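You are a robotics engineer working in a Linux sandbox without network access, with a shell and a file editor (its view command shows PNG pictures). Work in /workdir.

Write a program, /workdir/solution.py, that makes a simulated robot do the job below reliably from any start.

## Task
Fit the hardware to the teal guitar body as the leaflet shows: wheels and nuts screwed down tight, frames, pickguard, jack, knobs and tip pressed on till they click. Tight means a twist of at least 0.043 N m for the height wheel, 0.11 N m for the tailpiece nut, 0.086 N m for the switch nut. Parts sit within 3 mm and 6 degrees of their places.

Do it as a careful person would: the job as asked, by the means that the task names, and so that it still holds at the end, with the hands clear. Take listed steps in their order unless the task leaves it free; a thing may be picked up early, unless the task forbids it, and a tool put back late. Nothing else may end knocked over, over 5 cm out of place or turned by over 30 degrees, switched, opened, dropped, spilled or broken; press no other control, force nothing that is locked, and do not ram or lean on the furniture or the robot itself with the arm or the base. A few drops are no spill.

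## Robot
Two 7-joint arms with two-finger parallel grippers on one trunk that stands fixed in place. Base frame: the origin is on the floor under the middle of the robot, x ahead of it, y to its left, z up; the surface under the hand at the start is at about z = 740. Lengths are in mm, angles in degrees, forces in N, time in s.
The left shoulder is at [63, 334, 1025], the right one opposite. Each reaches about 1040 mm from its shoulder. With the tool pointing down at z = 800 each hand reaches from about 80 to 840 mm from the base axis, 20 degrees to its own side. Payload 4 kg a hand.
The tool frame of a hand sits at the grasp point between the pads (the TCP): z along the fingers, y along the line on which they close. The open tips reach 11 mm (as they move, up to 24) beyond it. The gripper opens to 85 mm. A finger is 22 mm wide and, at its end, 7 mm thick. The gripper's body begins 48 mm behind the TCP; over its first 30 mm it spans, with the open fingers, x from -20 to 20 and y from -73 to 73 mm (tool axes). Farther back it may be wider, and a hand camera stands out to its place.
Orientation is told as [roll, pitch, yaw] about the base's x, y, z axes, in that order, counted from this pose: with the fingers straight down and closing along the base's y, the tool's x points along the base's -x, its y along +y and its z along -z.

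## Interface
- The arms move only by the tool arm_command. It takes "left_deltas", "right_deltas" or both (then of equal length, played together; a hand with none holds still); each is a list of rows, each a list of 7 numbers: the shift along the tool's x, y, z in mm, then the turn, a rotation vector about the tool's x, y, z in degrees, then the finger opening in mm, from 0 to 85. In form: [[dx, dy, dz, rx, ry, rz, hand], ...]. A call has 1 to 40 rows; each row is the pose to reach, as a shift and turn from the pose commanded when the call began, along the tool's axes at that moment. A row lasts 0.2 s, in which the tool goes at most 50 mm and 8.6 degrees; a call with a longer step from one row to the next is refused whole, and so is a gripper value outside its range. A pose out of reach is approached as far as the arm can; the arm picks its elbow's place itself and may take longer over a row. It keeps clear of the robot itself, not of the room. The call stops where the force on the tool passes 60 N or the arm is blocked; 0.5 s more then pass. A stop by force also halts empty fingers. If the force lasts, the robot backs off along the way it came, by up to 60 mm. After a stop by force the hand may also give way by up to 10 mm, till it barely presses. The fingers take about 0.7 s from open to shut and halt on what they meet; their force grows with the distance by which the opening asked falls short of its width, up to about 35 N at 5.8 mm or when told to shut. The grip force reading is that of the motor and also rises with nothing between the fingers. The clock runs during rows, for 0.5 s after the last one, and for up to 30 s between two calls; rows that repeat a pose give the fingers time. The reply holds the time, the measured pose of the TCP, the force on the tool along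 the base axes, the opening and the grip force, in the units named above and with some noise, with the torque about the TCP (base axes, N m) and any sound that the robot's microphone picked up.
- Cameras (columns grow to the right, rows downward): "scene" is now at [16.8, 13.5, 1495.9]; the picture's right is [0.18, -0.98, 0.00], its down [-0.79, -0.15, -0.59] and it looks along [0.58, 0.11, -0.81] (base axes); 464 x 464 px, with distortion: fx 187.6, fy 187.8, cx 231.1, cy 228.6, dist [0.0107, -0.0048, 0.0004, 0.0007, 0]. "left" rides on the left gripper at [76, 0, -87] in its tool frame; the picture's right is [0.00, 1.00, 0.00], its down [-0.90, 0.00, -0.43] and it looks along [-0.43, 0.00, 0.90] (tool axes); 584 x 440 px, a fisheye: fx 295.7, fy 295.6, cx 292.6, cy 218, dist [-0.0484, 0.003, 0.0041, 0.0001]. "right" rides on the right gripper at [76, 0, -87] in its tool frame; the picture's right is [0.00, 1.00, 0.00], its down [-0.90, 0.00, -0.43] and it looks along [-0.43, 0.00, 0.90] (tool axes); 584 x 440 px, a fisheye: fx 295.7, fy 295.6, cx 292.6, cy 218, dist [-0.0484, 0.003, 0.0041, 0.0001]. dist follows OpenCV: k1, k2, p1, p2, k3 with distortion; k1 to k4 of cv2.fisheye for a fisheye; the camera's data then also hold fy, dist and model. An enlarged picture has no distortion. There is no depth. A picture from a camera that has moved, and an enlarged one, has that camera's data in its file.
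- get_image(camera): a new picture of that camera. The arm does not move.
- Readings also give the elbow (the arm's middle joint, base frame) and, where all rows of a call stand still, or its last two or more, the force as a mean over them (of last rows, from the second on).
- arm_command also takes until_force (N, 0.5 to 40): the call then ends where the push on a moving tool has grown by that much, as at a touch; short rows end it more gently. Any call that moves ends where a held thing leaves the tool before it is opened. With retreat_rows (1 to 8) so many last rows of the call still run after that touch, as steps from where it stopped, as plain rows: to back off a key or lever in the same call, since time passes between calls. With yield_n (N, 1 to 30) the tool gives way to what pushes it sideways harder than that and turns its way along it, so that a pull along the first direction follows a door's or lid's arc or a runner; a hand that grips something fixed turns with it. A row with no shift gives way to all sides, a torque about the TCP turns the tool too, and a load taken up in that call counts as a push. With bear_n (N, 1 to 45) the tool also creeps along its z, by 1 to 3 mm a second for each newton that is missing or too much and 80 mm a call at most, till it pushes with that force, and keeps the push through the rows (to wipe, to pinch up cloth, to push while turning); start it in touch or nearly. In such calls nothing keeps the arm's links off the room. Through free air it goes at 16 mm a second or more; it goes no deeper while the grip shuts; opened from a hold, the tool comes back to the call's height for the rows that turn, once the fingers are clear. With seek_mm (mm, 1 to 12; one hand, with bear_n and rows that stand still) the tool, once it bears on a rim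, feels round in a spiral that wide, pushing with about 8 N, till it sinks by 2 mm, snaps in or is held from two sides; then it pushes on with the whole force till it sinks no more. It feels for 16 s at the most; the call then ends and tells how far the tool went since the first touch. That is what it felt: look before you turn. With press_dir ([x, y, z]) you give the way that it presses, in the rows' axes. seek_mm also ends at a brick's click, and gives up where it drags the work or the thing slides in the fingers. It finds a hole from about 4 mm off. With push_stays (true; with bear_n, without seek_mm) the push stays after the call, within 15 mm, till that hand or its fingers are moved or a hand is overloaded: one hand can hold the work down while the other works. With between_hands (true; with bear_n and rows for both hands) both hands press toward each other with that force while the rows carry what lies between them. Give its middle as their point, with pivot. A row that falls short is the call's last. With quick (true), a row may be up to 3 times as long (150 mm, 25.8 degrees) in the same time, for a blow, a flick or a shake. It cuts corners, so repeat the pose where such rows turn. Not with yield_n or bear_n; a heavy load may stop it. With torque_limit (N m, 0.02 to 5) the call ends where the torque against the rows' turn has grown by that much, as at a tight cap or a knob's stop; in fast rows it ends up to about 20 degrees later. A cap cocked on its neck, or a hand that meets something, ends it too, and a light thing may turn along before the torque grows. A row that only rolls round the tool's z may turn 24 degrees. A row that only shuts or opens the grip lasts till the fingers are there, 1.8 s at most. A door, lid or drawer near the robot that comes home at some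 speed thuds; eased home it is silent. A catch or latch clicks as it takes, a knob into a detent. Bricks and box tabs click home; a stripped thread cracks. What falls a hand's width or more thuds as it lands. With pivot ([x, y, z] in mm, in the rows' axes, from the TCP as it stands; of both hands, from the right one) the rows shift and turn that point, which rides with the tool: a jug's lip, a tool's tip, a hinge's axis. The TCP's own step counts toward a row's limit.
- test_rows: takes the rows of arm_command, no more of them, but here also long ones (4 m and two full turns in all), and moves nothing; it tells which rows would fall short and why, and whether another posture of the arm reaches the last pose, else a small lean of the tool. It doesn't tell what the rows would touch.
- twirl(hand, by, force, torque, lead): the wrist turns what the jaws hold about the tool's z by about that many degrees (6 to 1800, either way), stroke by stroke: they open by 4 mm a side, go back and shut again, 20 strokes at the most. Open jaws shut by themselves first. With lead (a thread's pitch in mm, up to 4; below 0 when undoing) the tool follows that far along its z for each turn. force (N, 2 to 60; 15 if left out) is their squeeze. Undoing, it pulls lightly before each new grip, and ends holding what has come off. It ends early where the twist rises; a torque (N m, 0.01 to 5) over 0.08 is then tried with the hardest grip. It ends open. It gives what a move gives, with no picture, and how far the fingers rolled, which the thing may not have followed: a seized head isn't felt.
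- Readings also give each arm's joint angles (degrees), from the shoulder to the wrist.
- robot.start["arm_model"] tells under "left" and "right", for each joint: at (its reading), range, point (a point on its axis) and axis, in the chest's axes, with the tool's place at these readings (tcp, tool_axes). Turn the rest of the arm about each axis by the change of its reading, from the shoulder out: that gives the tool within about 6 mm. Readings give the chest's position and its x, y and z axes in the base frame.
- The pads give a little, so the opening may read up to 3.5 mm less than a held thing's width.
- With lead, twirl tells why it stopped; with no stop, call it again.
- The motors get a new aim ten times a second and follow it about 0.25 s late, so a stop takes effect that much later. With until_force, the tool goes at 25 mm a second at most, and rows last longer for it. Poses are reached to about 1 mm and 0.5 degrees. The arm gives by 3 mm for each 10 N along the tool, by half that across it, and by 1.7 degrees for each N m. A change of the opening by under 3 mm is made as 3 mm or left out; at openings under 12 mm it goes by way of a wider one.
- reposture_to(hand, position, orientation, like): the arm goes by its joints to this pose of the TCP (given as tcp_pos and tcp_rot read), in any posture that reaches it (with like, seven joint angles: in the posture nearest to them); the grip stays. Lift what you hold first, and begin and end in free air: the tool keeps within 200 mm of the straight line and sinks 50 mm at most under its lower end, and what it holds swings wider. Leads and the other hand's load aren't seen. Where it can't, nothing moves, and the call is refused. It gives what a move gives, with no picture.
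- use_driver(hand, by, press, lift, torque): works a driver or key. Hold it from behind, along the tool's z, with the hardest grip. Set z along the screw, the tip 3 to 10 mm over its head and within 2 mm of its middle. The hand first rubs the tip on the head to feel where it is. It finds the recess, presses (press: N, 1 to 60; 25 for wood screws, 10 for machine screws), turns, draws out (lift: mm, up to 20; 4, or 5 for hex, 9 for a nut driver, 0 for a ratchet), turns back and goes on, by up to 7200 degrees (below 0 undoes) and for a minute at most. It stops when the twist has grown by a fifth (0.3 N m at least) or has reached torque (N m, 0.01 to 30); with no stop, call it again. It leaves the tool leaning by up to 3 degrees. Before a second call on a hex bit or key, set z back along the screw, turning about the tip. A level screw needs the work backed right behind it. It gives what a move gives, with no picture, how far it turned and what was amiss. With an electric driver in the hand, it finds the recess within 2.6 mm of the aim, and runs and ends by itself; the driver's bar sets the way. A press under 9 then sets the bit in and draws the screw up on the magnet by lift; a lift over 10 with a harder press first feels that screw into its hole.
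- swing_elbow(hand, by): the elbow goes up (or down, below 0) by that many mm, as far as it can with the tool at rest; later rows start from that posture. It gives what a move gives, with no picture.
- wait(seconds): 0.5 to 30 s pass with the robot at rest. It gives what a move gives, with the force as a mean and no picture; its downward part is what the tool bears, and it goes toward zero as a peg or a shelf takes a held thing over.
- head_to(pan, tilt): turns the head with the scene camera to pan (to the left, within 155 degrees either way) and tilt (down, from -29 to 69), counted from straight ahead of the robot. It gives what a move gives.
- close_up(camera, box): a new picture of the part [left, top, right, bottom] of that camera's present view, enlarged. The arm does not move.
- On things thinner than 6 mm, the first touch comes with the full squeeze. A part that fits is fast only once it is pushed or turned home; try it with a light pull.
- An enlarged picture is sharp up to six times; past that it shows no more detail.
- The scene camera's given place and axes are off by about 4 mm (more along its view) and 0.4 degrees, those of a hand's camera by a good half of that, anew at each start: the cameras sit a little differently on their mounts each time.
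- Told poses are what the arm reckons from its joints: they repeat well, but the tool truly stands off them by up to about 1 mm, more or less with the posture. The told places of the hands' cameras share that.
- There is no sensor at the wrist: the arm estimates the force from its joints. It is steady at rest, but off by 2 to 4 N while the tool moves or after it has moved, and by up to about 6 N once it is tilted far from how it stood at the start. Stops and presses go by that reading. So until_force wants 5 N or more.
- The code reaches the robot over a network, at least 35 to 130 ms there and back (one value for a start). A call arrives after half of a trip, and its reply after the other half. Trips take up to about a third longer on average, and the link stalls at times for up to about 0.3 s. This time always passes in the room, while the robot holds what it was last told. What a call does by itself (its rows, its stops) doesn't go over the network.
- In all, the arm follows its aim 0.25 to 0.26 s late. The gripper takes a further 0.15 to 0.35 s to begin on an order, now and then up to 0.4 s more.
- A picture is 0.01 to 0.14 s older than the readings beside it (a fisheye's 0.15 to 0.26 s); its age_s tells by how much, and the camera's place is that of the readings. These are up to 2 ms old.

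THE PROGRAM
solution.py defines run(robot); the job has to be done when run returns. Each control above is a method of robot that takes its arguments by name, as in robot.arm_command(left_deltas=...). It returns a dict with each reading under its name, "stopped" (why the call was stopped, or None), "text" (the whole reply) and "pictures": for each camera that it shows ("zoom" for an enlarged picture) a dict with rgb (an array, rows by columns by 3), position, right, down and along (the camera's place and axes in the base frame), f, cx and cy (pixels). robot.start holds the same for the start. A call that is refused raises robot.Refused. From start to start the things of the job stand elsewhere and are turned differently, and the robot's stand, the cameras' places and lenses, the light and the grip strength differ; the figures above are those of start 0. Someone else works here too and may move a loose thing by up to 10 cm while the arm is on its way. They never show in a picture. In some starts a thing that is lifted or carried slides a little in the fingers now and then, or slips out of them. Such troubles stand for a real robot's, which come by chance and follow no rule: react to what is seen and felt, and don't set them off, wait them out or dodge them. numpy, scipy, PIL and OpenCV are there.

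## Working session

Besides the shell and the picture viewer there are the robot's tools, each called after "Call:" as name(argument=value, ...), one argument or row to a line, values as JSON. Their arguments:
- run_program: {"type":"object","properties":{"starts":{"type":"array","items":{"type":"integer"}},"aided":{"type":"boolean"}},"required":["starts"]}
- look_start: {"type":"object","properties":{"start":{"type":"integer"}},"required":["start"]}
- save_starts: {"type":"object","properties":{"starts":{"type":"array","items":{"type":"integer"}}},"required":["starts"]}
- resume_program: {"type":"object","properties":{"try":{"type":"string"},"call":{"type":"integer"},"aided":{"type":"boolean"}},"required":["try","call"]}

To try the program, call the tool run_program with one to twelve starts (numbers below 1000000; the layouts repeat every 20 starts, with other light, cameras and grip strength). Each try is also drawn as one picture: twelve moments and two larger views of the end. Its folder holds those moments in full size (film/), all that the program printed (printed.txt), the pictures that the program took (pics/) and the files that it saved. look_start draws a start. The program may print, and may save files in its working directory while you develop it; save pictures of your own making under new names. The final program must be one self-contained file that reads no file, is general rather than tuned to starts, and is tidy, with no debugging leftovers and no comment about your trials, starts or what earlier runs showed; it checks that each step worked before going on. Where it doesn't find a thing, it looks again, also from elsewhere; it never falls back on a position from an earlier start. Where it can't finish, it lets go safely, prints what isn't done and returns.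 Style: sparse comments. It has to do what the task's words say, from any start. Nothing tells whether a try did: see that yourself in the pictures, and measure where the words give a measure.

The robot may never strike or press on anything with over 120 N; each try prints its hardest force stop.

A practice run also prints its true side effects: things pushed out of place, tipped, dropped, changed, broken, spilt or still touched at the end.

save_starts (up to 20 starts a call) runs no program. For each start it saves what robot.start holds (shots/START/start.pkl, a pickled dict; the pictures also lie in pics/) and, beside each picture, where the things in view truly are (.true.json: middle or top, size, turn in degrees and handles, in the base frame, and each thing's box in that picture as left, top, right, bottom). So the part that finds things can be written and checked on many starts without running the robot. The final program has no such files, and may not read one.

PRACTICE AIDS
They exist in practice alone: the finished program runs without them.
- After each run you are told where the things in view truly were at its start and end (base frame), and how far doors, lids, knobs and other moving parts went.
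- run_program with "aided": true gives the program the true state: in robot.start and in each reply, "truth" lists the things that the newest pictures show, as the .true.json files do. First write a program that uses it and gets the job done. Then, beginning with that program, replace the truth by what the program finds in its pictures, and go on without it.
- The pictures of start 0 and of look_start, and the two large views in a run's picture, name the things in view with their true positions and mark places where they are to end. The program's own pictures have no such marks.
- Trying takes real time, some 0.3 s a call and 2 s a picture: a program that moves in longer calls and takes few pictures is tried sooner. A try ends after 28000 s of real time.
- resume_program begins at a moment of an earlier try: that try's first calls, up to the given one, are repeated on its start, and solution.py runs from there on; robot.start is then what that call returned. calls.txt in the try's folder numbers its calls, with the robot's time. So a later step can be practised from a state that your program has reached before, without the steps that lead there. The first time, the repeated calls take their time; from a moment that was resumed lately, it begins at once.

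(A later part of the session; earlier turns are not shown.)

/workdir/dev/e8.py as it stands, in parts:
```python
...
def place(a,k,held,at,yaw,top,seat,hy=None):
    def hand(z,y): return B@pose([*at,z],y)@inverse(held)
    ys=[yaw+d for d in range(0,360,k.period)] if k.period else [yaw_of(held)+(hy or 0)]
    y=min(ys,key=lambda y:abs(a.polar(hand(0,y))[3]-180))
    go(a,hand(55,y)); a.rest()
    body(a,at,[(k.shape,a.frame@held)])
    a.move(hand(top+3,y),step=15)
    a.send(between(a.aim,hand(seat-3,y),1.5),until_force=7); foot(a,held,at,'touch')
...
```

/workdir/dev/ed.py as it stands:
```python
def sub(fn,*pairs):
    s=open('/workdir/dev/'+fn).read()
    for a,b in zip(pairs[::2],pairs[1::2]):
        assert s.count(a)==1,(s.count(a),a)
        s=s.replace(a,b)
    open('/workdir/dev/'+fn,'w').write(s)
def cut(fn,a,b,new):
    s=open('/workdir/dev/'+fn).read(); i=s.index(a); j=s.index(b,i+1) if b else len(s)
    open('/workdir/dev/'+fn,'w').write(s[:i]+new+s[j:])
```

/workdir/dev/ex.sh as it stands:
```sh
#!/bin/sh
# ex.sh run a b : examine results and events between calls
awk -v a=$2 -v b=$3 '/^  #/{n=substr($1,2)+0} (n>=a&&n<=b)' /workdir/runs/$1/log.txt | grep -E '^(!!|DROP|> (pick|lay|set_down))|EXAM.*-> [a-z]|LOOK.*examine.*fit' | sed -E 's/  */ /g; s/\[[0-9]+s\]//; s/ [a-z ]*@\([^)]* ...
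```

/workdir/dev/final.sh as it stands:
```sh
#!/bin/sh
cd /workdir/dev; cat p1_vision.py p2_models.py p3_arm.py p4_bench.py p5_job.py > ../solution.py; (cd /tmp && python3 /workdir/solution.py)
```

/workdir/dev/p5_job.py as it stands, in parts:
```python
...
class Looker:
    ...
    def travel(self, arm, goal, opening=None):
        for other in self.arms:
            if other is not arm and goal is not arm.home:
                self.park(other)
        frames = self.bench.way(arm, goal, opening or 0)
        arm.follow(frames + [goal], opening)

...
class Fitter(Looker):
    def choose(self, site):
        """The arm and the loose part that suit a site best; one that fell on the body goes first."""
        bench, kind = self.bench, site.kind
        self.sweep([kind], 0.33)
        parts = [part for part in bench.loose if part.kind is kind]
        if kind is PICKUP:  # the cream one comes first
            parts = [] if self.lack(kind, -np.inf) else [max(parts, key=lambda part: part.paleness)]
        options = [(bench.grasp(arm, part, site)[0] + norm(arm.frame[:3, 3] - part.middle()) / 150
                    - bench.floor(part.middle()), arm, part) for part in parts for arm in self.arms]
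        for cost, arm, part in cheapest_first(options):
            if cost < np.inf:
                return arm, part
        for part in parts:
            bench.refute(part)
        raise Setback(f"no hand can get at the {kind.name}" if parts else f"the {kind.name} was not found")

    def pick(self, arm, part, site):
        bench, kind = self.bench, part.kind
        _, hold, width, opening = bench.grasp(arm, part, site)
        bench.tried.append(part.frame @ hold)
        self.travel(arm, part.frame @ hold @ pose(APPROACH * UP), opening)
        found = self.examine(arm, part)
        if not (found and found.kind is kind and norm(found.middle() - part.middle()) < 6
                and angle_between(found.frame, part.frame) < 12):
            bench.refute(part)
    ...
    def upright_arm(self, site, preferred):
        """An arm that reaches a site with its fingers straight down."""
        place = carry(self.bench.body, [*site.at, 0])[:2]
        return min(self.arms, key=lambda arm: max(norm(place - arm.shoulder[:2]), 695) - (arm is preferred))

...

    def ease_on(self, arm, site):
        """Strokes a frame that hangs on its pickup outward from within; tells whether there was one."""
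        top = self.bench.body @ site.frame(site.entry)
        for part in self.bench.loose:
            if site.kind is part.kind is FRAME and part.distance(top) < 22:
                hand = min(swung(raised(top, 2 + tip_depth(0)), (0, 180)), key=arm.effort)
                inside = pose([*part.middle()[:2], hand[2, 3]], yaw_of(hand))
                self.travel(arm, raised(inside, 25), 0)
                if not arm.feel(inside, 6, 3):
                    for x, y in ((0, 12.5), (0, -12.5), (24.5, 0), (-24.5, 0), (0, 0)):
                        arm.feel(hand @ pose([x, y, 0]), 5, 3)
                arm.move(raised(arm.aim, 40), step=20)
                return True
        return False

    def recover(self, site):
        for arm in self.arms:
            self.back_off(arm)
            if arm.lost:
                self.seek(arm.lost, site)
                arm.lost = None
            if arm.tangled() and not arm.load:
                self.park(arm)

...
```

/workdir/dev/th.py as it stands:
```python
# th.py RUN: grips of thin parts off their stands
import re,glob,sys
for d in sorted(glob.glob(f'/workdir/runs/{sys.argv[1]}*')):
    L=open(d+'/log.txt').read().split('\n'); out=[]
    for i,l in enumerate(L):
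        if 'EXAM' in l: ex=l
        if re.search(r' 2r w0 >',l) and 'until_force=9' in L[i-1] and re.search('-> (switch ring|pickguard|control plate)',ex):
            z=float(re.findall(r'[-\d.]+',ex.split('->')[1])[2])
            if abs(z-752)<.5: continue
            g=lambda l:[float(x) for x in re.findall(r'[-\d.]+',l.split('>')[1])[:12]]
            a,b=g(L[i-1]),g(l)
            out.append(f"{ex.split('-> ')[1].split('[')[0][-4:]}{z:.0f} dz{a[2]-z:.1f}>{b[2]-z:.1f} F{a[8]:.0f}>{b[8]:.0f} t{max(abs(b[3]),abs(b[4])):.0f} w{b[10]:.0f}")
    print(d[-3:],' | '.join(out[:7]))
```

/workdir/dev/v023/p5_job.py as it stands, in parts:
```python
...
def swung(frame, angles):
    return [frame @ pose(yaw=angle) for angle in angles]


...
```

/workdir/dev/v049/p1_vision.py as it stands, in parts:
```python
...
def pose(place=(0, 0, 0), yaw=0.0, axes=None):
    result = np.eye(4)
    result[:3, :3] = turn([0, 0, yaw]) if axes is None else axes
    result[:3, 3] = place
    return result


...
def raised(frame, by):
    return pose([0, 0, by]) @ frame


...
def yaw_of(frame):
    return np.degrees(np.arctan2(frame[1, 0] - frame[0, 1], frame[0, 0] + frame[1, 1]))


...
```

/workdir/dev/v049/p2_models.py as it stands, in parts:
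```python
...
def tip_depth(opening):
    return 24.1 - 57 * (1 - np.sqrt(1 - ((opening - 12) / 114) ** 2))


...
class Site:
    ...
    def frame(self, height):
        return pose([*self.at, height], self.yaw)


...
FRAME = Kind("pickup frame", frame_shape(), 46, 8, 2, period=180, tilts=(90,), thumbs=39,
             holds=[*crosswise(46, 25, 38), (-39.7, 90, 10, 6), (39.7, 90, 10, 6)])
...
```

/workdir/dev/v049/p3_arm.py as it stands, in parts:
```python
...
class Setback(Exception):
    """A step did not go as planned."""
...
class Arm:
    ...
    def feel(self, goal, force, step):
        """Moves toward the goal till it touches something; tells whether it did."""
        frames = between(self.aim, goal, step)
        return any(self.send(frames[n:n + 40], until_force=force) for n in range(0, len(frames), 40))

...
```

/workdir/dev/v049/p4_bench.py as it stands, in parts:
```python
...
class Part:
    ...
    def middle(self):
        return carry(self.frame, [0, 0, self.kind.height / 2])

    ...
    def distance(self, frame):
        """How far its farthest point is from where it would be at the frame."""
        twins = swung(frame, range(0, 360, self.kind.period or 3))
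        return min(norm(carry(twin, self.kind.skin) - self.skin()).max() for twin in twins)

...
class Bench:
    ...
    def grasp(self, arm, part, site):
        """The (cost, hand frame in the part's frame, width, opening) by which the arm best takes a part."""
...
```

Call:
run_program(
  starts=[200,203,208,212,213,214,215,216,217,218],
  aided=true,
)

```text
start 200: the program ran to its end; ended at 2542 s after 1017 calls; force stops 0; side effects: none; picture: runs/050_start200/film.png
truly, at the start (base frame, mm): cream pickup middle [462.0, -229.0, 753.0], turned -96.0 degrees; black pickup middle [444.0, -316.0, 753.0], turned -84.0 degrees; guitar bridge middle [613.0, 357.0, 747.0], turned -91.0 degrees; tailpiece middle [621.0, 493.0, 748.0], turned 108.0 degrees; control plate middle [723.0, 450.0, 753.0], turned -79.0 degrees; switch ring middle [721.0, -400.0, 753.0], turned -97.0 degrees; pickup frame middle [642.0, -228.0, 744.0], turned -104.0 degrees; pickup frame middle [647.0, -310.0, 744.0], turned -99.0 degrees; height wheel middle [505.0, 376.0, 744.0], turned 57.0 degrees; tailpiece nut middle [435.0, 623.0, 747.0], turned -80.0 degrees; height wheel middle [765.0, 323.0, 744.0], turned 90.0 degrees; tailpiece nut middle [576.0, 556.0, 747.0], turned -78.0 degrees; gold dome knob middle [441.0, 389.0, 749.0], turned 102.0 degrees; gold dome knob middle [491.0, 487.0, 749.0], turned 94.0 degrees; gold dome knob middle [527.0, 561.0, 749.0], turned 73.0 degrees; gold dome knob middle [541.0, 327.0, 749.0], turned 147.0 degrees
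truly, at the end (base frame, mm): cream pickup middle [598.0, 32.0, 788.0], turned -89.0 degrees; black pickup middle [598.0, -54.0, 788.0], turned -90.0 degrees; guitar bridge middle [597.0, 82.0, 806.0], turned -89.0 degrees; tailpiece middle [598.0, 132.0, 798.0], turned 91.0 degrees; control plate middle [723.0, 450.0, 753.0], turned -79.0 degrees; switch ring middle [721.0, -400.0, 753.0], turned -97.0 degrees; pickup frame middle [598.0, 45.0, 798.0], turned -90.0 degrees; pickup frame middle [647.0, -310.0, 744.0], turned -99.0 degrees; tailpiece nut middle [557.0, 132.0, 811.0], turned -141.0 degrees; height wheel middle [635.0, 82.0, 795.0], turned 59.0 degrees; tailpiece nut middle [639.0, 132.0, 811.0], turned -122.0 degrees; gold dome knob middle [441.0, 389.0, 749.0], turned 102.0 degrees; gold dome knob middle [491.0, 487.0, 749.0], turned 94.0 degrees; gold dome knob middle [527.0, 561.0, 749.0], turned 73.0 degrees; gold dome knob middle [541.0, 327.0, 749.0], turned 147.0 degrees; switch nut middle [496.0, -379.0, 744.0], turned -54.0 degrees

start 203: the program ran to its end; ended at 2480 s after 1381 calls; force stops 0; side effects: none; picture: runs/050_start203/film.png
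truly, at the start (base frame, mm): cream pickup middle [480.0, -395.0, 753.0], turned 135.0 degrees; black pickup middle [337.0, -293.0, 753.0], turned 63.0 degrees; guitar bridge middle [374.0, 490.0, 747.0], turned 69.0 degrees; tailpiece middle [418.0, 352.0, 748.0], turned 79.0 degrees; control plate middle [581.0, 397.0, 753.0], turned -93.0 degrees; switch ring middle [560.0, -380.0, 753.0], turned -78.0 degrees; pickup frame middle [461.0, -233.0, 744.0], turned -78.0 degrees; pickup frame middle [445.0, -315.0, 744.0], turned -96.0 degrees; height wheel middle [315.0, 572.0, 744.0], turned -128.0 degrees; tailpiece nut middle [514.0, 595.0, 747.0], turned -146.0 degrees; height wheel middle [258.0, 483.0, 744.0], turned -81.0 degrees; tailpiece nut middle [512.0, 341.0, 747.0], turned 155.0 degrees; gold dome knob middle [295.0, 334.0, 749.0], turned 122.0 degrees; gold dome knob middle [482.0, 539.0, 749.0], turned 152.0 degrees; gold dome knob middle [293.0, 619.0, 749.0], turned 76.0 degrees; gold dome knob middle [515.0, 424.0, 749.0], turned 103.0 degrees
truly, at the end (base frame, mm): cream pickup middle [448.0, 32.0, 788.0], turned 91.0 degrees; black pickup middle [448.0, -54.0, 788.0], turned 90.0 degrees; guitar bridge middle [448.0, 82.0, 806.0], turned 90.0 degrees; tailpiece middle [448.0, 132.0, 798.0], turned 90.0 degrees; control plate middle [581.0, 397.0, 753.0], turned -93.0 degrees; switch ring middle [560.0, -380.0, 753.0], turned -78.0 degrees; pickup frame middle [448.0, 32.0, 792.0], turned 91.0 degrees; pickup frame middle [445.0, -315.0, 744.0], turned -96.0 degrees; height wheel middle [411.0, 82.0, 795.0], turned 159.0 degrees; tailpiece nut middle [407.0, 132.0, 811.0], turned 138.0 degrees; height wheel middle [485.0, 82.0, 795.0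], turned -154.0 degrees; tailpiece nut middle [489.0, 132.0, 811.0], turned 124.0 degrees; gold dome knob middle [295.0, 334.0, 749.0], turned 122.0 degrees; gold dome knob middle [482.0, 539.0, 749.0], turned 152.0 degrees; gold dome knob middle [293.0, 619.0, 749.0], turned 76.0 degrees; gold dome knob middle [515.0, 424.0, 749.0], turned 103.0 degrees

start 208: the program ran to its end; ended at 1859 s after 1029 calls; force stops 0; side effects: none; picture: runs/050_start208/film.png
truly, at the start (base frame, mm): cream pickup middle [465.0, -269.0, 753.0], turned -175.0 degrees; black pickup middle [399.0, -387.0, 753.0], turned -114.0 degrees; guitar bridge middle [686.0, 512.0, 747.0], turned -126.0 degrees; tailpiece middle [506.0, 328.0, 748.0], turned 0.0 degrees; control plate middle [778.0, 292.0, 753.0], turned -94.0 degrees; switch ring middle [742.0, -410.0, 753.0], turned -65.0 degrees; pickup frame middle [553.0, -289.0, 744.0], turned -92.0 degrees; pickup frame middle [516.0, -388.0, 744.0], turned -87.0 degrees; height wheel middle [580.0, 359.0, 744.0], turned -113.0 degrees; tailpiece nut middle [498.0, 500.0, 747.0], turned -36.0 degrees; height wheel middle [409.0, 576.0, 744.0], turned -171.0 degrees; tailpiece nut middle [430.0, 400.0, 747.0], turned -179.0 degrees; gold dome knob middle [480.0, 428.0, 749.0], turned -90.0 degrees; gold dome knob middle [445.0, 315.0, 749.0], turned 175.0 degrees; gold dome knob middle [597.0, 404.0, 749.0], turned -109.0 degrees; gold dome knob middle [374.0, 282.0, 749.0], turned -149.0 degrees
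truly, at the end (base frame, mm): cream pickup middle [547.0, -17.0, 788.0], turned -89.0 degrees; black pickup middle [548.0, -103.0, 788.0], turned -90.0 degrees; guitar bridge middle [547.0, 32.0, 806.0], turned -90.0 degrees; tailpiece middle [548.0, 82.0, 798.0], turned -90.0 degrees; control plate middle [445.0, 107.0, 788.0], turned -90.0 degrees; switch ring middle [671.0, -216.0, 744.0], turned -32.0 degrees; pickup frame middle [548.0, -104.0, 791.0], turned -90.0 degrees; pickup frame middle [548.0, -18.0, 791.0], turned -90.0 degrees; tailpiece nut middle [507.0, 82.0, 811.0], turned -102.0 degrees; tailpiece nut middle [589.0, 82.0, 811.0], turned 151.0 degrees; gold dome knob middle [445.0, 42.0, 799.0], turned -150.0 degrees; gold dome knob middle [445.0, 86.0, 799.0], turned 131.0 degrees; gold dome knob middle [445.0, 130.0, 799.0], turned -154.0 degrees; gold dome knob middle [445.0, 174.0, 799.0], turned -165.0 degrees; switch nut middle [636.0, -115.0, 799.0], turned 105.0 degrees; switch tip middle [636.0, -115.0, 810.0], turned -32.0 degrees
Setback: dropped.
Setback: dropped.
Setback: dropped.
Setback: dropped.
Setback: dropped.
Setback: dropped.
Setback: dropped.
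Setback: dropped.
Setback: dropped.
Setback: the fingers did not close on the switch ring.
Setback: the fingers did not close on the switch ring.
Setback: the fingers did not close on the switch ring.
Setback: the fingers did not close on the switch ring.
Setback: the fingers did not close on the switch ring.
Setback: the switch ring was not found.
Setback: the fingers did not close on the switch ring.
SKIPPED switch ring@(88.0, -147.0) the fingers did not close on the switch ring
Setback: no hand can get at the switch nut.
Setback: dropped.
Setback: the switch nut did not slide into its place.
Setback: dropped.

start 212: the program ran to its end; ended at 1471 s after 840 calls; force stops 0; side effects: none; picture: runs/050_start212/film.png
truly, at the start (base frame, mm): cream pickup middle [330.0, -315.0, 753.0], turned -153.0 degrees; black pickup middle [526.0, -194.0, 753.0], turned 118.0 degrees; guitar bridge middle [549.0, 412.0, 747.0], turned 13.0 degrees; tailpiece middle [439.0, 479.0, 748.0], turned 80.0 degrees; control plate middle [617.0, 499.0, 753.0], turned -89.0 degrees; switch ring middle [613.0, -342.0, 753.0], turned -121.0 degrees; pickup frame middle [785.0, -227.0, 744.0], turned 31.0 degrees; pickup frame middle [457.0, -291.0, 744.0], turned 0.0 degrees; height wheel middle [398.0, 381.0, 744.0], turned -70.0 degrees; tailpiece nut middle [344.0, 408.0, 747.0], turned 123.0 degrees; height wheel middle [348.0, 608.0, 744.0], turned -79.0 degrees; tailpiece nut middle [309.0, 657.0, 747.0], turned 164.0 degrees; gold dome knob middle [527.0, 534.0, 749.0], turned 77.0 degrees; gold dome knob middle [411.0, 556.0, 749.0], turned -33.0 degrees; gold dome knob middle [680.0, 555.0, 749.0], turned -88.0 degrees; gold dome knob middle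 [445.0, 407.0, 749.0], turned -131.0 degrees
truly, at the end (base frame, mm): cream pickup middle [498.0, 82.0, 788.0], turned -90.0 degrees; black pickup middle [498.0, -4.0, 788.0], turned 90.0 degrees; guitar bridge middle [498.0, 132.0, 806.0], turned -90.0 degrees; tailpiece middle [498.0, 182.0, 798.0], turned 91.0 degrees; control plate middle [395.0, 208.0, 788.0], turned 90.0 degrees; switch ring middle [586.0, -15.0, 788.0], turned -91.0 degrees; pickup frame middle [498.0, -4.0, 791.0], turned 90.0 degrees; pickup frame middle [498.0, 82.0, 791.0], turned 90.0 degrees; height wheel middle [535.0, 132.0, 795.0], turned -90.0 degrees; tailpiece nut middle [539.0, 182.0, 811.0], turned 139.0 degrees; height wheel middle [461.0, 132.0, 795.0], turned -153.0 degrees; tailpiece nut middle [457.0, 182.0, 811.0], turned 98.0 degrees; gold dome knob middle [395.0, 186.0, 799.0], turned 34.0 degrees; gold dome knob middle [395.0, 142.0, 799.0], turned -109.0 degrees; gold dome knob middle [395.0, 274.0, 799.0], turned -119.0 degrees; gold dome knob middle [395.0, 230.0, 799.0], turned -161.0 degrees
Setback: dropped.
Setback: dropped.
Setback: dropped.
Setback: dropped.
Setback: dropped.
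Setback: dropped.
Setback: dropped.
Setback: dropped.
Setback: dropped.
Setback: the switch nut was not where it had been seen.
Setback: dropped.
Setback: dropped.

start 213: the program ran to its end; ended at 2472 s after 1062 calls; force stops 0; side effects: none; picture: runs/050_start213/film.png
truly, at the start (base frame, mm): cream pickup middle [399.0, -398.0, 753.0], turned -82.0 degrees; black pickup middle [379.0, -267.0, 753.0], turned -172.0 degrees; guitar bridge middle [545.0, 562.0, 747.0], turned -160.0 degrees; tailpiece middle [547.0, 366.0, 748.0], turned -146.0 degrees; control plate middle [659.0, 457.0, 753.0], turned -77.0 degrees; switch ring middle [654.0, -373.0, 753.0], turned -117.0 degrees; pickup frame middle [593.0, -226.0, 744.0], turned -96.0 degrees; pickup frame middle [475.0, -300.0, 744.0], turned 102.0 degrees; height wheel middle [727.0, 358.0, 744.0], turned 72.0 degrees; tailpiece nut middle [395.0, 618.0, 747.0], turned -79.0 degrees; height wheel middle [837.0, 446.0, 744.0], turned 173.0 degrees; tailpiece nut middle [478.0, 339.0, 747.0], turned -20.0 degrees; gold dome knob middle [493.0, 582.0, 749.0], turned -42.0 degrees; gold dome knob middle [536.0, 468.0, 749.0], turned -156.0 degrees; gold dome knob middle [363.0, 187.0, 749.0], turned 11.0 degrees; gold dome knob middle [415.0, 509.0, 749.0], turned 53.0 degrees
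truly, at the end (base frame, mm): cream pickup middle [549.0, 33.0, 788.0], turned -90.0 degrees; black pickup middle [548.0, -53.0, 788.0], turned -89.0 degrees; guitar bridge middle [548.0, 82.0, 806.0], turned 90.0 degrees; tailpiece middle [548.0, 132.0, 798.0], turned -90.0 degrees; control plate middle [659.0, 457.0, 753.0], turned -77.0 degrees; switch ring middle [654.0, -373.0, 753.0], turned -117.0 degrees; pickup frame middle [548.0, 48.0, 798.0], turned -89.0 degrees; pickup frame middle [475.0, -300.0, 744.0], turned 102.0 degrees; tailpiece nut middle [507.0, 132.0, 811.0], turned -155.0 degrees; tailpiece nut middle [589.0, 132.0, 811.0], turned -51.0 degrees; gold dome knob middle [493.0, 582.0, 749.0], turned -42.0 degrees; gold dome knob middle [536.0, 468.0, 749.0], turned -156.0 degrees; gold dome knob middle [363.0, 187.0, 749.0], turned 11.0 degrees; gold dome knob middle [415.0, 509.0, 749.0], turned 53.0 degrees; switch nut middle [792.0, -266.0, 744.0], turned -136.0 degrees; switch tip middle [597.0, -371.0, 749.0], turned -139.0 degrees

start 214: the program ran to its end; ended at 1321 s after 790 calls; force stops 0; side effects: none; picture: runs/050_start214/film.png
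truly, at the start (base frame, mm): cream pickup middle [375.0, -354.0, 753.0], turned -83.0 degrees; black pickup middle [373.0, -428.0, 753.0], turned 171.0 degrees; guitar bridge middle [370.0, 338.0, 747.0], turned -124.0 degrees; tailpiece middle [507.0, 405.0, 748.0], turned -88.0 degrees; control plate middle [640.0, 310.0, 753.0], turned -79.0 degrees; switch ring middle [596.0, -484.0, 753.0], turned -81.0 degrees; pickup frame middle [476.0, -338.0, 744.0], turned -80.0 degrees; pickup frame middle [510.0, -437.0, 744.0], turned -78.0 degrees; height wheel middle [368.0, 247.0, 744.0], turned 37.0 degrees; tailpiece nut middle [725.0, 235.0, 747.0], turned -86.0 degrees; height wheel middle [465.0, 237.0, 744.0], turned 156.0 degrees; tailpiece nut middle [378.0, 410.0, 747.0], turned 74.0 degrees; gold dome knob middle [464.0, 454.0, 749.0], turned 108.0 degrees; gold dome knob middle [314.0, 59.0, 749.0], turned -84.0 degrees; gold dome knob middle [418.0, 447.0, 749.0], turned -69.0 degrees; gold dome knob middle [568.0, 353.0, 749.0], turned -171.0 degrees
truly, at the end (base frame, mm): cream pickup middle [498.0, -68.0, 788.0], turned 90.0 degrees; black pickup middle [498.0, -154.0, 788.0], turned 90.0 degrees; guitar bridge middle [498.0, -18.0, 806.0], turned -90.0 degrees; tailpiece middle [499.0, 33.0, 798.0], turned -90.0 degrees; control plate middle [395.0, 58.0, 788.0], turned -90.0 degrees; switch ring middle [586.0, -164.0, 788.0], turned -32.0 degrees; pickup frame middle [498.0, -68.0, 791.0], turned -90.0 degrees; pickup frame middle [498.0, -154.0, 791.0], turned -90.0 degrees; height wheel middle [535.0, -18.0, 795.0], turned 22.0 degrees; tailpiece nut middle [457.0, 32.0, 811.0], turned -113.0 degrees; height wheel middle [461.0, -18.0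, 795.0], turned 145.0 degrees; tailpiece nut middle [539.0, 32.0, 811.0], turned 30.0 degrees; gold dome knob middle [395.0, 36.0, 799.0], turned 69.0 degrees; gold dome knob middle [395.0, 80.0, 799.0], turned -84.0 degrees; gold dome knob middle [395.0, -8.0, 799.0], turned -141.0 degrees; gold dome knob middle [395.0, 124.0, 799.0], turned 145.0 degrees
Setback: dropped.
Setback: dropped.
Setback: dropped.
Setback: dropped.
Setback: dropped.
Setback: dropped.
Setback: dropped.
Setback: dropped.
Setback: dropped.
Setback: dropped.
Setback: dropped.

start 215: the program ran to its end; ended at 2535 s after 1361 calls; force stops 0; side effects: none; picture: runs/050_start215/film.png
truly, at the start (base frame, mm): cream pickup middle [438.0, -481.0, 753.0], turned -125.0 degrees; black pickup middle [447.0, -352.0, 753.0], turned -70.0 degrees; guitar bridge middle [373.0, 251.0, 747.0], turned -26.0 degrees; tailpiece middle [484.0, 316.0, 748.0], turned 163.0 degrees; control plate middle [697.0, 327.0, 753.0], turned -85.0 degrees; switch ring middle [689.0, -494.0, 753.0], turned -104.0 degrees; pickup frame middle [556.0, -418.0, 744.0], turned -87.0 degrees; pickup frame middle [841.0, -321.0, 744.0], turned 6.0 degrees; height wheel middle [543.0, 501.0, 744.0], turned 136.0 degrees; tailpiece nut middle [397.0, 388.0, 747.0], turned 82.0 degrees; height wheel middle [564.0, 246.0, 744.0], turned -138.0 degrees; tailpiece nut middle [583.0, 295.0, 747.0], turned -7.0 degrees; gold dome knob middle [362.0, 143.0, 749.0], turned 128.0 degrees; gold dome knob middle [490.0, 231.0, 749.0], turned -129.0 degrees; gold dome knob middle [493.0, 402.0, 749.0], turned -174.0 degrees; gold dome knob middle [421.0, 326.0, 749.0], turned -67.0 degrees
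truly, at the end (base frame, mm): cream pickup middle [548.0, -68.0, 788.0], turned -90.0 degrees; black pickup middle [548.0, -153.0, 788.0], turned -90.0 degrees; guitar bridge middle [548.0, -18.0, 806.0], turned -90.0 degrees; tailpiece middle [548.0, 32.0, 798.0], turned 90.0 degrees; control plate middle [697.0, 327.0, 753.0], turned -85.0 degrees; switch ring middle [689.0, -494.0, 753.0], turned -104.0 degrees; pickup frame middle [548.0, -68.0, 792.0], turned -90.0 degrees; pickup frame middle [841.0, -321.0, 744.0], turned 6.0 degrees; height wheel middle [511.0, -18.0, 795.0], turned 75.0 degrees; tailpiece nut middle [589.0, 32.0, 811.0], turned 23.0 degrees; height wheel middle [585.0, -18.0, 795.0], turned -168.0 degrees; tailpiece nut middle [507.0, 32.0, 811.0], turned -38.0 degrees; gold dome knob middle [362.0, 143.0, 749.0], turned 128.0 degrees; gold dome knob middle [490.0, 231.0, 749.0], turned -129.0 degrees; gold dome knob middle [493.0, 402.0, 749.0], turned -174.0 degrees; gold dome knob middle [421.0, 326.0, 749.0], turned -67.0 degrees

start 216: the program ran to its end; ended at 2295 s after 998 calls; force stops 0; side effects: none; picture: runs/050_start216/film.png
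truly, at the start (base frame, mm): cream pickup middle [456.0, -258.0, 753.0], turned 122.0 degrees; black pickup middle [436.0, -350.0, 753.0], turned -157.0 degrees; guitar bridge middle [411.0, 385.0, 747.0], turned 68.0 degrees; tailpiece middle [555.0, 541.0, 748.0], turned -94.0 degrees; control plate middle [647.0, 435.0, 753.0], turned -89.0 degrees; switch ring middle [759.0, -375.0, 753.0], turned -82.0 degrees; pickup frame middle [553.0, -230.0, 744.0], turned -93.0 degrees; pickup frame middle [543.0, -352.0, 744.0], turned 93.0 degrees; height wheel middle [460.0, 336.0, 744.0], turned 80.0 degrees; tailpiece nut middle [802.0, 345.0, 747.0], turned -38.0 degrees; height wheel middle [738.0, 368.0, 744.0], turned 16.0 degrees; tailpiece nut middle [694.0, 331.0, 747.0], turned -168.0 degrees; gold dome knob middle [742.0, 156.0, 749.0], turned 10.0 degrees; gold dome knob middle [541.0, 327.0, 749.0], turned 165.0 degrees; gold dome knob middle [446.0, 531.0, 749.0], turned -105.0 degrees; gold dome knob middle [591.0, 466.0, 749.0], turned -112.0 degrees
truly, at the end (base frame, mm): cream pickup middle [549.0, 33.0, 788.0], turned 90.0 degrees; black pickup middle [548.0, -54.0, 788.0], turned -90.0 degrees; guitar bridge middle [547.0, 82.0, 806.0], turned 90.0 degrees; tailpiece middle [548.0, 132.0, 798.0], turned -90.0 degrees; control plate middle [647.0, 435.0, 753.0], turned -89.0 degrees; switch ring middle [759.0, -375.0, 753.0], turned -82.0 degrees; pickup frame middle [548.0, 48.0, 798.0], turned 90.0 degrees; pickup frame middle [543.0, -352.0, 744.0], turned 93.0 degrees; tailpiece nut middle [589.0, 132.0, 811.0], turned -24.0 degrees; height wheel middle [585.0, 82.0, 795.0], turned -10.0 degrees; tailpiece nut middle [507.0, 132.0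, 811.0], turned 162.0 degrees; gold dome knob middle [742.0, 156.0, 749.0], turned 10.0 degrees; gold dome knob middle [541.0, 327.0, 749.0], turned 165.0 degrees; gold dome knob middle [446.0, 531.0, 749.0], turned -105.0 degrees; gold dome knob middle [591.0, 466.0, 749.0], turned -112.0 degrees; switch nut middle [367.0, -270.0, 744.0], turned -39.0 degrees

start 217: the program ran to its end; ended at 2465 s after 1123 calls; force stops 1, the hardest at 60 N; side effects: none; picture: runs/050_start217/film.png
truly, at the start (base frame, mm): cream pickup middle [746.0, -368.0, 753.0], turned -92.0 degrees; black pickup middle [405.0, -289.0, 753.0], turned 155.0 degrees; guitar bridge middle [508.0, 407.0, 747.0], turned -40.0 degrees; tailpiece middle [714.0, 370.0, 748.0], turned -27.0 degrees; control plate middle [630.0, 359.0, 753.0], turned -86.0 degrees; switch ring middle [694.0, -437.0, 753.0], turned -120.0 degrees; pickup frame middle [527.0, -284.0, 744.0], turned -81.0 degrees; pickup frame middle [508.0, -364.0, 744.0], turned -91.0 degrees; height wheel middle [331.0, 281.0, 744.0], turned 90.0 degrees; tailpiece nut middle [403.0, 418.0, 747.0], turned -17.0 degrees; height wheel middle [464.0, 339.0, 744.0], turned -102.0 degrees; tailpiece nut middle [361.0, 464.0, 747.0], turned 133.0 degrees; gold dome knob middle [445.0, 473.0, 749.0], turned -49.0 degrees; gold dome knob middle [299.0, 239.0, 749.0], turned -85.0 degrees; gold dome knob middle [563.0, 283.0, 749.0], turned -65.0 degrees; gold dome knob middle [441.0, 297.0, 749.0], turned -58.0 degrees
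truly, at the end (base frame, mm): cream pickup middle [498.0, -17.0, 788.0], turned -90.0 degrees; black pickup middle [498.0, -104.0, 788.0], turned 90.0 degrees; guitar bridge middle [498.0, 32.0, 806.0], turned -90.0 degrees; tailpiece middle [498.0, 82.0, 798.0], turned -90.0 degrees; control plate middle [630.0, 359.0, 753.0], turned -86.0 degrees; switch ring middle [694.0, -437.0, 753.0], turned -120.0 degrees; pickup frame middle [498.0, -4.0, 798.0], turned -91.0 degrees; pickup frame middle [508.0, -364.0, 744.0], turned -91.0 degrees; height wheel middle [535.0, 32.0, 795.0], turned 60.0 degrees; tailpiece nut middle [539.0, 82.0, 811.0], turned -78.0 degrees; tailpiece nut middle [457.0, 82.0, 811.0], turned 57.0 degrees; gold dome knob middle [445.0, 473.0, 749.0], turned -49.0 degrees; gold dome knob middle [299.0, 239.0, 749.0], turned -85.0 degrees; gold dome knob middle [563.0, 283.0, 749.0], turned -65.0 degrees; gold dome knob middle [441.0, 297.0, 749.0], turned -58.0 degrees; switch nut middle [342.0, -316.0, 744.0], turned -104.0 degrees
Setback: the tailpiece slipped from the fingers.
Setback: the tailpiece slipped from the fingers.
Setback: the fingers did not close on the tailpiece.
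Setback: the tailpiece slipped from the fingers.
Setback: the tailpiece was not where it had been seen.
Setback: no hand can get at the tailpiece.
Setback: the tailpiece was not where it had been seen.

start 218: the program ran to its end; ended at 2498 s after 1150 calls; force stops 0; side effects: none; picture: runs/050_start218/film.png
truly, at the start (base frame, mm): cream pickup middle [388.0, -283.0, 753.0], turned 159.0 degrees; black pickup middle [467.0, -299.0, 753.0], turned 93.0 degrees; guitar bridge middle [424.0, 329.0, 747.0], turned -167.0 degrees; tailpiece middle [490.0, 392.0, 748.0], turned 10.0 degrees; control plate middle [669.0, 346.0, 753.0], turned -90.0 degrees; switch ring middle [547.0, -426.0, 753.0], turned -63.0 degrees; pickup frame middle [605.0, -312.0, 744.0], turned -91.0 degrees; pickup frame middle [852.0, -366.0, 744.0], turned -84.0 degrees; height wheel middle [396.0, 440.0, 744.0], turned -134.0 degrees; tailpiece nut middle [380.0, 326.0, 747.0], turned -113.0 degrees; height wheel middle [616.0, 334.0, 744.0], turned -132.0 degrees; tailpiece nut middle [723.0, 310.0, 747.0], turned 14.0 degrees; gold dome knob middle [575.0, 307.0, 749.0], turned 160.0 degrees; gold dome knob middle [417.0, 534.0, 749.0], turned 59.0 degrees; gold dome knob middle [465.0, 545.0, 749.0], turned -20.0 degrees; gold dome knob middle [460.0, 480.0, 749.0], turned 13.0 degrees
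truly, at the end (base frame, mm): cream pickup middle [549.0, -17.0, 788.0], turned 90.0 degrees; black pickup middle [548.0, -104.0, 788.0], turned 90.0 degrees; guitar bridge middle [547.0, 32.0, 806.0], turned 90.0 degrees; tailpiece middle [549.0, 82.0, 798.0], turned -90.0 degrees; control plate middle [669.0, 346.0, 753.0], turned -90.0 degrees; switch ring middle [547.0, -426.0, 753.0], turned -63.0 degrees; pickup frame middle [548.0, -3.0, 798.0], turned -88.0 degrees; pickup frame middle [852.0, -366.0, 744.0], turned -84.0 degrees; height wheel middle [585.0, 32.0, 795.0], turned 164.0 degrees; tailpiece nut middle [589.0, 82.0, 811.0], turned -130.0 degrees; tailpiece nut middle [507.0, 82.0, 811.0], turned -16.0 degrees; gold dome knob middle [575.0, 307.0, 749.0], turned 160.0 degrees; gold dome knob middle [417.0, 534.0, 749.0], turned 59.0 degrees; gold dome knob middle [465.0, 545.0, 749.0], turned -20.0 degrees; gold dome knob middle [460.0, 480.0, 749.0], turned 13.0 degrees; switch nut middle [749.0, -194.0, 744.0], turned 104.0 degrees
Setback: the fingers did not close on the pickup.
```

```bash
cd /workdir/runs; for s in 200 203 213 216 217 218; do echo "== $s"; sed 's/[][(),]//g' 050_start$s/res.txt | tr '\n' ' ' | sed 's/drop/\ndrop/g; s/  */ /g' | cut -c1-190 | head -9; echo; done; grep -h -B3 -A1 "force on the tool passe\|60 N" 050_start217/log.txt | cut -c1-200 | head
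```

```text
== 200

drop 2. 2. 1.3 -43.2 10.9 19 -93.0 seen 17 19 281 eased -0.1 -50.7 4.9 0 -91.0 placed True 
drop 6. 11. 6.6 -36.9 14.9 18 -90.0 seen 19 17 45 eased 0.8 -48.7 10.9 19 -90.0 placed False stuck pressing pressed -0.1 -45.1 10.9 19 -90.0 !! the pickup frame did not click !! the pickup f

== 203

drop 1. -3. -1.2 -53.7 11.1 19 -87.0 seen 16 18 29 eased -1.6 -50.3 5.1 0 -91.0 placed True 
drop -2. -1. -1.3 -54.4 11.1 19 -89.0 seen 15 19 23 eased -1.4 -50.3 5.1 0 -90.0 placed True 
drop -7. -4. -1.2 -53.6 11.1 19 -92.0 seen 16 19 23 eased -1.1 -50.3 5.1 0 -90.0 placed True 
drop -2. -1. -1.4 -50.4 5.1 0 -90.0 placed 
drop -1. 4. -1.2 -44.2 11.1 19 -92.0 seen 16 19 278 eased -1.5 -49.1 5.1 0 -90.0 placed True 
drop -3. 2. -1.3 -39.1 11.1 19 -87.0 seen 19 0 999 eased -1.3 -50.3 5.1 0 -90.0 placed True 
drop -4. 6. -1.2 -42.2 11.1 19 -87.0 seen 17 19 206 eased -1.3 -50.4 5.1 0 -91.0 placed True 
drop 0. -4. 6.8 -59.3 15.1 18 -83.0 seen 21 18 18 eased -1.2 -50.4 5.1 0 -90.0 placed True 

== 213

drop -2. -1. 0.1 -54.4 10.9 19 -91.0 seen 16 19 24 eased -1.0 -51.3 4.9 0 -90.0 placed True 
drop -4. 12. -0.9 -35.8 10.9 19 -88.0 seen 21 19 205 eased -0.6 -51.6 4.9 0 -90.0 placed True 
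drop -1. 3. -0.6 -45.5 10.9 19 -90.0 seen 15 19 205 eased -1.0 -51.4 4.9 0 -90.0 placed True 
drop -1. -0. -0.9 -51.4 4.9 0 -90.0 placed 
drop -3. 7. -0.8 -43.4 10.9 19 -90.0 seen 16 0 999 eased -0.8 -51.5 4.9 0 -90.0 placed True 
drop -1. 3. 0.2 -45.4 15.9 19 -89.0 seen 15 19 40 eased -0.5 -51.4 4.9 0 -89.0 placed True 
drop -0. 11. -0.6 -35.6 10.9 19 -93.0 seen 22 18 208 stuck pressing pressed -0.8 -35.9 10.9 19 -93.0 !! the pickup frame did not click !! the pickup frame was not where it had been seen stuc

== 216

drop -2. -1. 0.5 -54.5 11.1 19 -93.0 seen 18 19 29 eased -0.6 -51.8 5.1 0 -90.0 placed True 
drop -1. 3. -0.4 -46.2 11.1 19 -91.0 seen 16 19 206 eased -0.3 -52.0 5.1 0 -89.0 placed True 
drop -3. 13. -1.8 -39.9 11.1 19 -87.0 seen 19 19 280 eased -0.6 -52.2 5.1 0 -89.0 placed True 
drop -7. -5. -1.8 -64.9 13.1 19 -100.0 seen 26 19 23 
drop -2. 1. -1.6 -49.9 11.1 19 -90.0 placed !! the pickup frame was not where it had been seen stuck pressing pressed -0.8 -52.2 5.1 0 -90.0 !! the pickup frame did not click 
drop 5. 8. 6.3 -41.3 15.1 18 91.0 seen 18 17 45 eased 0.3 -46.0 11.1 19 92.0 placed False stuck pressing pressed -0.6 -38.1 11.1 19 90.0 !! the pickup frame did not click !! the pickup frame

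== 217

drop -2. 1. -0.1 -50.1 4.9 0 -90.0 placed 
drop -6. -0. -4.9 -50.9 10.9 10 -91.0 seen 15 8 42 eased -0.6 -51.9 4.9 0 -90.0 placed True 
drop -3. -2. -2.7 -57.1 14.9 19 -94.0 seen 16 19 18 eased -0.7 -51.6 4.9 0 -90.0 placed True 
drop 1. 2. 1.3 -46.6 15.9 19 -89.0 seen 15 18 43 eased -0.9 -51.7 4.9 0 -89.0 placed True 
drop -2. 1. -1.9 -41.7 10.9 19 -86.0 seen 19 0 999 eased -0.4 -51.8 4.9 0 -90.0 placed True 
drop 1. 3. -0.9 -46.8 10.9 19 -93.0 seen 16 19 277 eased -0.6 -51.8 4.9 0 -90.0 placed True 
drop 1. 11. -0.8 -35.9 10.9 19 -93.0 seen 22 18 208 stuck pressing pressed -0.7 -35.6 10.9 19 -93.0 !! the pickup frame did not click !! the pickup frame was not where it had been seen stuck

== 218

drop -2. 2. -0.3 -44.1 15.2 19 -88.0 seen 15 18 43 eased -0.8 -50.5 5.2 0 -92.0 placed True 
drop 4. 2. 3.1 -36.6 14.2 19 -97.0 seen 22 18 45 
drop -6. 12. -2.9 -35.6 14.2 19 -87.0 seen 22 18 41 eased -0.8 -50.5 5.2 0 -92.0 placed True 
drop 2. 3. 3.0 -41.3 16.2 19 -92.0 seen 16 18 43 eased -0.9 -50.8 5.2 0 -91.0 placed True 
drop 1. 1. -0.9 -43.5 11.2 19 -89.0 seen 16 19 280 eased -1.0 -50.5 5.2 0 -90.0 placed True 
drop 2. -0. 1.0 -50.6 12.2 10 -92.0 seen 14 8 38 eased -0.8 -50.2 5.2 0 -90.0 placed True 
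drop -5. -0. -6.8 -41.3 15.2 18 -85.0 seen 19 18 37 eased -0.8 -50.5 5.2 0 -91.0 placed True 
drop 1. 5. 0.3 -42.6 11.2 19 -93.0 seen 17 19 278 eased -0.9 -50.6 5.2 0 -90.0 placed True 

  #892 1812.8 r  2r w39 > 500.0 -15.6 824.4 | 0.1 0.0 180.0 F 0.4 -0.7 -0.8 Mz -0.07 w 38.9 0.0 q7 -17.7 ez 1316
  #893 1818.7 r  27r w39 until_force=30 > 496.5 -18.6 809.6 | -0.1 0.1 180.0 F -1.3 -3.1 0.9 Mz 0.04 w 39.2 1.0 q7 -16.3 ez 1311 stopped in row 26 (right hand): TOUCH
  #894 1819.8 r  3r w39 > 499.1 -13.9 823.7 | -0.1 0.1 180.0 F 1.1 1.0 -1.6 Mz -0.2 w 38.9 0.0 q7 -17.3 ez 1315
  #895 1824.0 r  27r w39 until_force=40 > 496.8 -19.5 809.8 | 0.0 0.1 -180.0 F -0.8 -0.6 0.2 Mz 0.0 w 39.2 0.1 q7 -16.6 ez 1312 stops so far: 1, the hardest at 60 N stopped in row 19 (right hand): the
  #896 1825.2 r  3r w39 > 500.3 -14.8 823.7 | 0.0 0.2 -180.0 F -0.6 -0.9 -2.4 Mz -0.24 w 38.9 0.1 q7 -17.6 ez 1315 stops so far: 1, the hardest at 60 N
!! press Setback('the pickup frame did not click')
  #897 1826.6 r  2r w46 > 500.3 -14.8 823.7 | 0.0 0.2 -180.0 F -0.6 -0.8 -2.4 Mz -0.23 w 45.9 0.0 q7 -17.6 ez 1315 stops so far: 1, the hardest at 60 N
  #898 1828.0 r  4r w46 > 500.1 -14.2 863.4 | 0.0 0.2 -180.0 F -0.2 -0.6 0.3 Mz -0.2 w 45.9 0.0 q7 -19.1 ez 1332 stops so far: 1, the hardest at 60 N
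  #899 1833.4 r  24r w46 > 259.5 -678.8 1027.8 | -0.1 0.3 30.0 F 1.0 -1.4 0.0 Mz -0.02 w 45.9 0.1 q7 -60.6 ez 1397 stops so far: 1, the hardest at 60 N
  LOOK 901 glance 
```

```bash
cd /workdir/dev; cat > /tmp/e.py <<'EOF'
from ed import *
cut('p5_job.py','    def ease_on(self, arm, site):','    def recover(','')
sub('p5_job.py','''    def pick(self, arm, part, site):''','''    def ease_on(self, part, site):
        """Strokes a frame that hangs on its pickup outward from within, so that it drops into its place."""
        bench, arm = self.bench, self.upright_arm(site, self.arms[0])
        hand = min(swung(bench.body @ site.frame(site.entry + 2 + tip_depth(0)), (0, 180)), key=arm.effort)
        inside = pose([*part.middle()[:2], hand[2, 3]], yaw_of(hand))
        bench.tried.append(hand)
        self.travel(arm, raised(inside, 25), 0)
        bench.loose.remove(part)
        arm.lost = part
        if not arm.feel(inside, 6, 3):
            for x, y in ((0, 1), (0, -1), (1, 0), (-1, 0), (0, 1), (0, -1), (0, 0)):
                arm.feel(hand @ pose([24.5 * x, 12.5 * y, 0]), 5, 3)

    def pick(self, arm, part, site):''',
'''        options = [(bench.grasp(arm, part, site)[0] + norm''','''        for part in parts:
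            if kind is FRAME and len(bench.tried) < 3 and 3.5 < part.distance(bench.body @ site.frame(0)) < 30:
                self.ease_on(part, site)
                raise Setback(f"the {kind.name} hung on its pickup")
        options = [(bench.grasp(arm, part, site)[0] + norm''')
EOF
PYTHONPATH=. python3 /tmp/e.py; n=$(grep -B1 "DROP switch ring" ../runs/050_start208/log.txt | head -1 | sed 's/ *#\([0-9]*\).*/\1/'); echo $n; ./ex.sh 050_start208 $n $((n+260)) 140 | grep -v "^> pick" | head -50; python3 th.py 050_start208 | tr '|' '\n'
```

```text
667
DROP switch ring[ 658.4 -161.9 819.4] rel [ 111. -194. 32.]
!! insert ('dropped')
 679 swing:0.88 swing:0.88 fit 0.39 trust 0.71 nov 0.60 slant 0 = switch ring[ 681.8 -202. 743. ]
 684 swing:0.87 swing:0.87 fit 0.45 trust 0.72 nov 0.60 slant 0 = switch ring[ 681.6 -201.9 743. ]
!! pick ('the fingers did not close on the switch ring')
 699 swing:0.88 swing:0.88 fit 0.27 trust 0.56 nov 0.68 slant 0 = switch ring[ 676.2 -207. 743. ]
 703 swing:0.86 swing:0.86 fit 0.39 trust 0.60 nov 0.63 slant 0 = switch ring[ 676.4 -207.5 743. ]
!! pick ('the fingers did not close on the switch ring')
 718 swing:0.88 swing:0.88 fit 0.29 trust 0.44 nov 0.68 slant 0 = switch ring[ 675. -207.2 743. ]
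 727 swing:0.88 swing:0.88 fit 0.58 trust 0.55 nov 0.68 slant 0 = switch ring[ 673.8 -207.1 743. ]
 730 swing:0.87 swing:0.87 fit 0.58 trust 0.56 nov 0.60 slant 10 = switch ring[ 674.7 -207.6 745.5]
!! pick ('the fingers did not close on the switch ring')
 746 swing:0.87 swing:0.87 fit 0.39 trust 0.53 nov 0.83 slant 0 = switch ring[ 662. -215.2 743. ]
 750 swing:0.87 swing:0.87 fit 0.60 trust 0.63 nov 0.72 slant 2 = switch ring[ 661.9 -215.6 744.6]
!! pick ('the fingers did not close on the switch ring')
 765 swing:0.87 swing:0.87 fit 0.49 trust 0.49 nov 0.86 slant 0 = switch ring[ 659.6 -215.9 743. ]
 771 swing:0.88 swing:0.88 fit 0.34 trust 0.41 nov 0.89 slant 0 = switch ring[ 660.3 -215. 740. ]
 776 swing:0.88 swing:0.88 fit 0.59 trust 0.51 nov 0.84 slant 0 = switch ring[ 658.8 -215.9 743. ]
 797 swing:0.60 swing:0.60 fit 0.12 trust 0.25 nov 1.00 slant 7 = switch ring[ 660.1 -214.9 746.2]
!! pick ('the fingers did not close on the switch ring')
 822 swing:0.73 swing:0.73 fit 0.32 trust 0.70 nov 0.95 slant 0 = switch nut[ 741.5 -410. 740. ]
 843 swing:0.88 swing:0.88 fit 0.34 trust 0.27 nov 0.87 slant 0 = switch ring[ 659.8 -215.3 740. ]
 847 swing:0.70 swing:0.70 fit 0.08 trust 0.58 nov 0.92 slant 0 = switch nut[ 740.8 -410.5 740. ]
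 866 swing:0.87 swing:0.87 fit 0.67 trust 0.44 nov 0.77 slant 3 = switch ring[ 659.7 -216.9 743.7]
!! pick ('the fingers did not close on the switch ring')
 878 swiut:0.77 swiut:0.77 fit 0.08 trust 0.15 nov 0.00 slant 63 = switch nut[ 530.5 -188.4 750.8]/90/169
 879 swiut:0.39 swiut:0.30 fit 0.01 trust 0.43 nov 1.00 slant 90 = switch nut[ 457.4 -239.1 749.7]/90/176
 885 swiut:0.55 swiip:0.38 fit 0.01 trust 0.27 nov 0.56 slant 90 = switch nut[ 654.6 -233.8 749.7]/90/132
 886 swing:0.87 swiut:0.69 fit 0.13 trust -0.24 nov 0.37 slant 0 = switch ring[ 673.7 -219.9 752. ]
 887 swiut:0.65 swiut:0.65 fit 0.37 trust 0.61 nov 0.00 slant 0 = switch nut[ 734.4 -475.9 740. ]
 890 swiut:0.70 swiut:0.70 fit 0.71 trust 0.85 nov 0.00 slant 0 = switch nut[ 734.6 -476.2 740. ]
DROP switch nut[ 635.1 -115.2 814.6] rel [ 87. -148. 28.]
!! insert ('dropped')
 913 swiut:0.89 swiut:0.89 fit 0.70 trust 1.00 nov 0.99 slant 0 = switch nut[ 635.6 -115.1 790.1]
 919 swiut:0.88 swiut:0.88 fit 0.57 trust 0.93 nov 0.99 slant 0 = switch nut[ 635.2 -115.5 790.1]
208 uard759 dz18.4>18.4 F0>2 t15 w56 
 ring743 dz22.6>26.6 F2>-1 t6 w0 
 ring743 dz24.0>27.5 F4>5 t20 w0 
 ring746 dz23.9>24.3 F3>3 t12 w0 
 ring745 dz21.6>25.0 F1>3 t8 w0 
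 ring746 dz19.7>22.5 F1>3 t2 w0 
 ring744 dz23.1>25.0 F3>6 t7 w10
```

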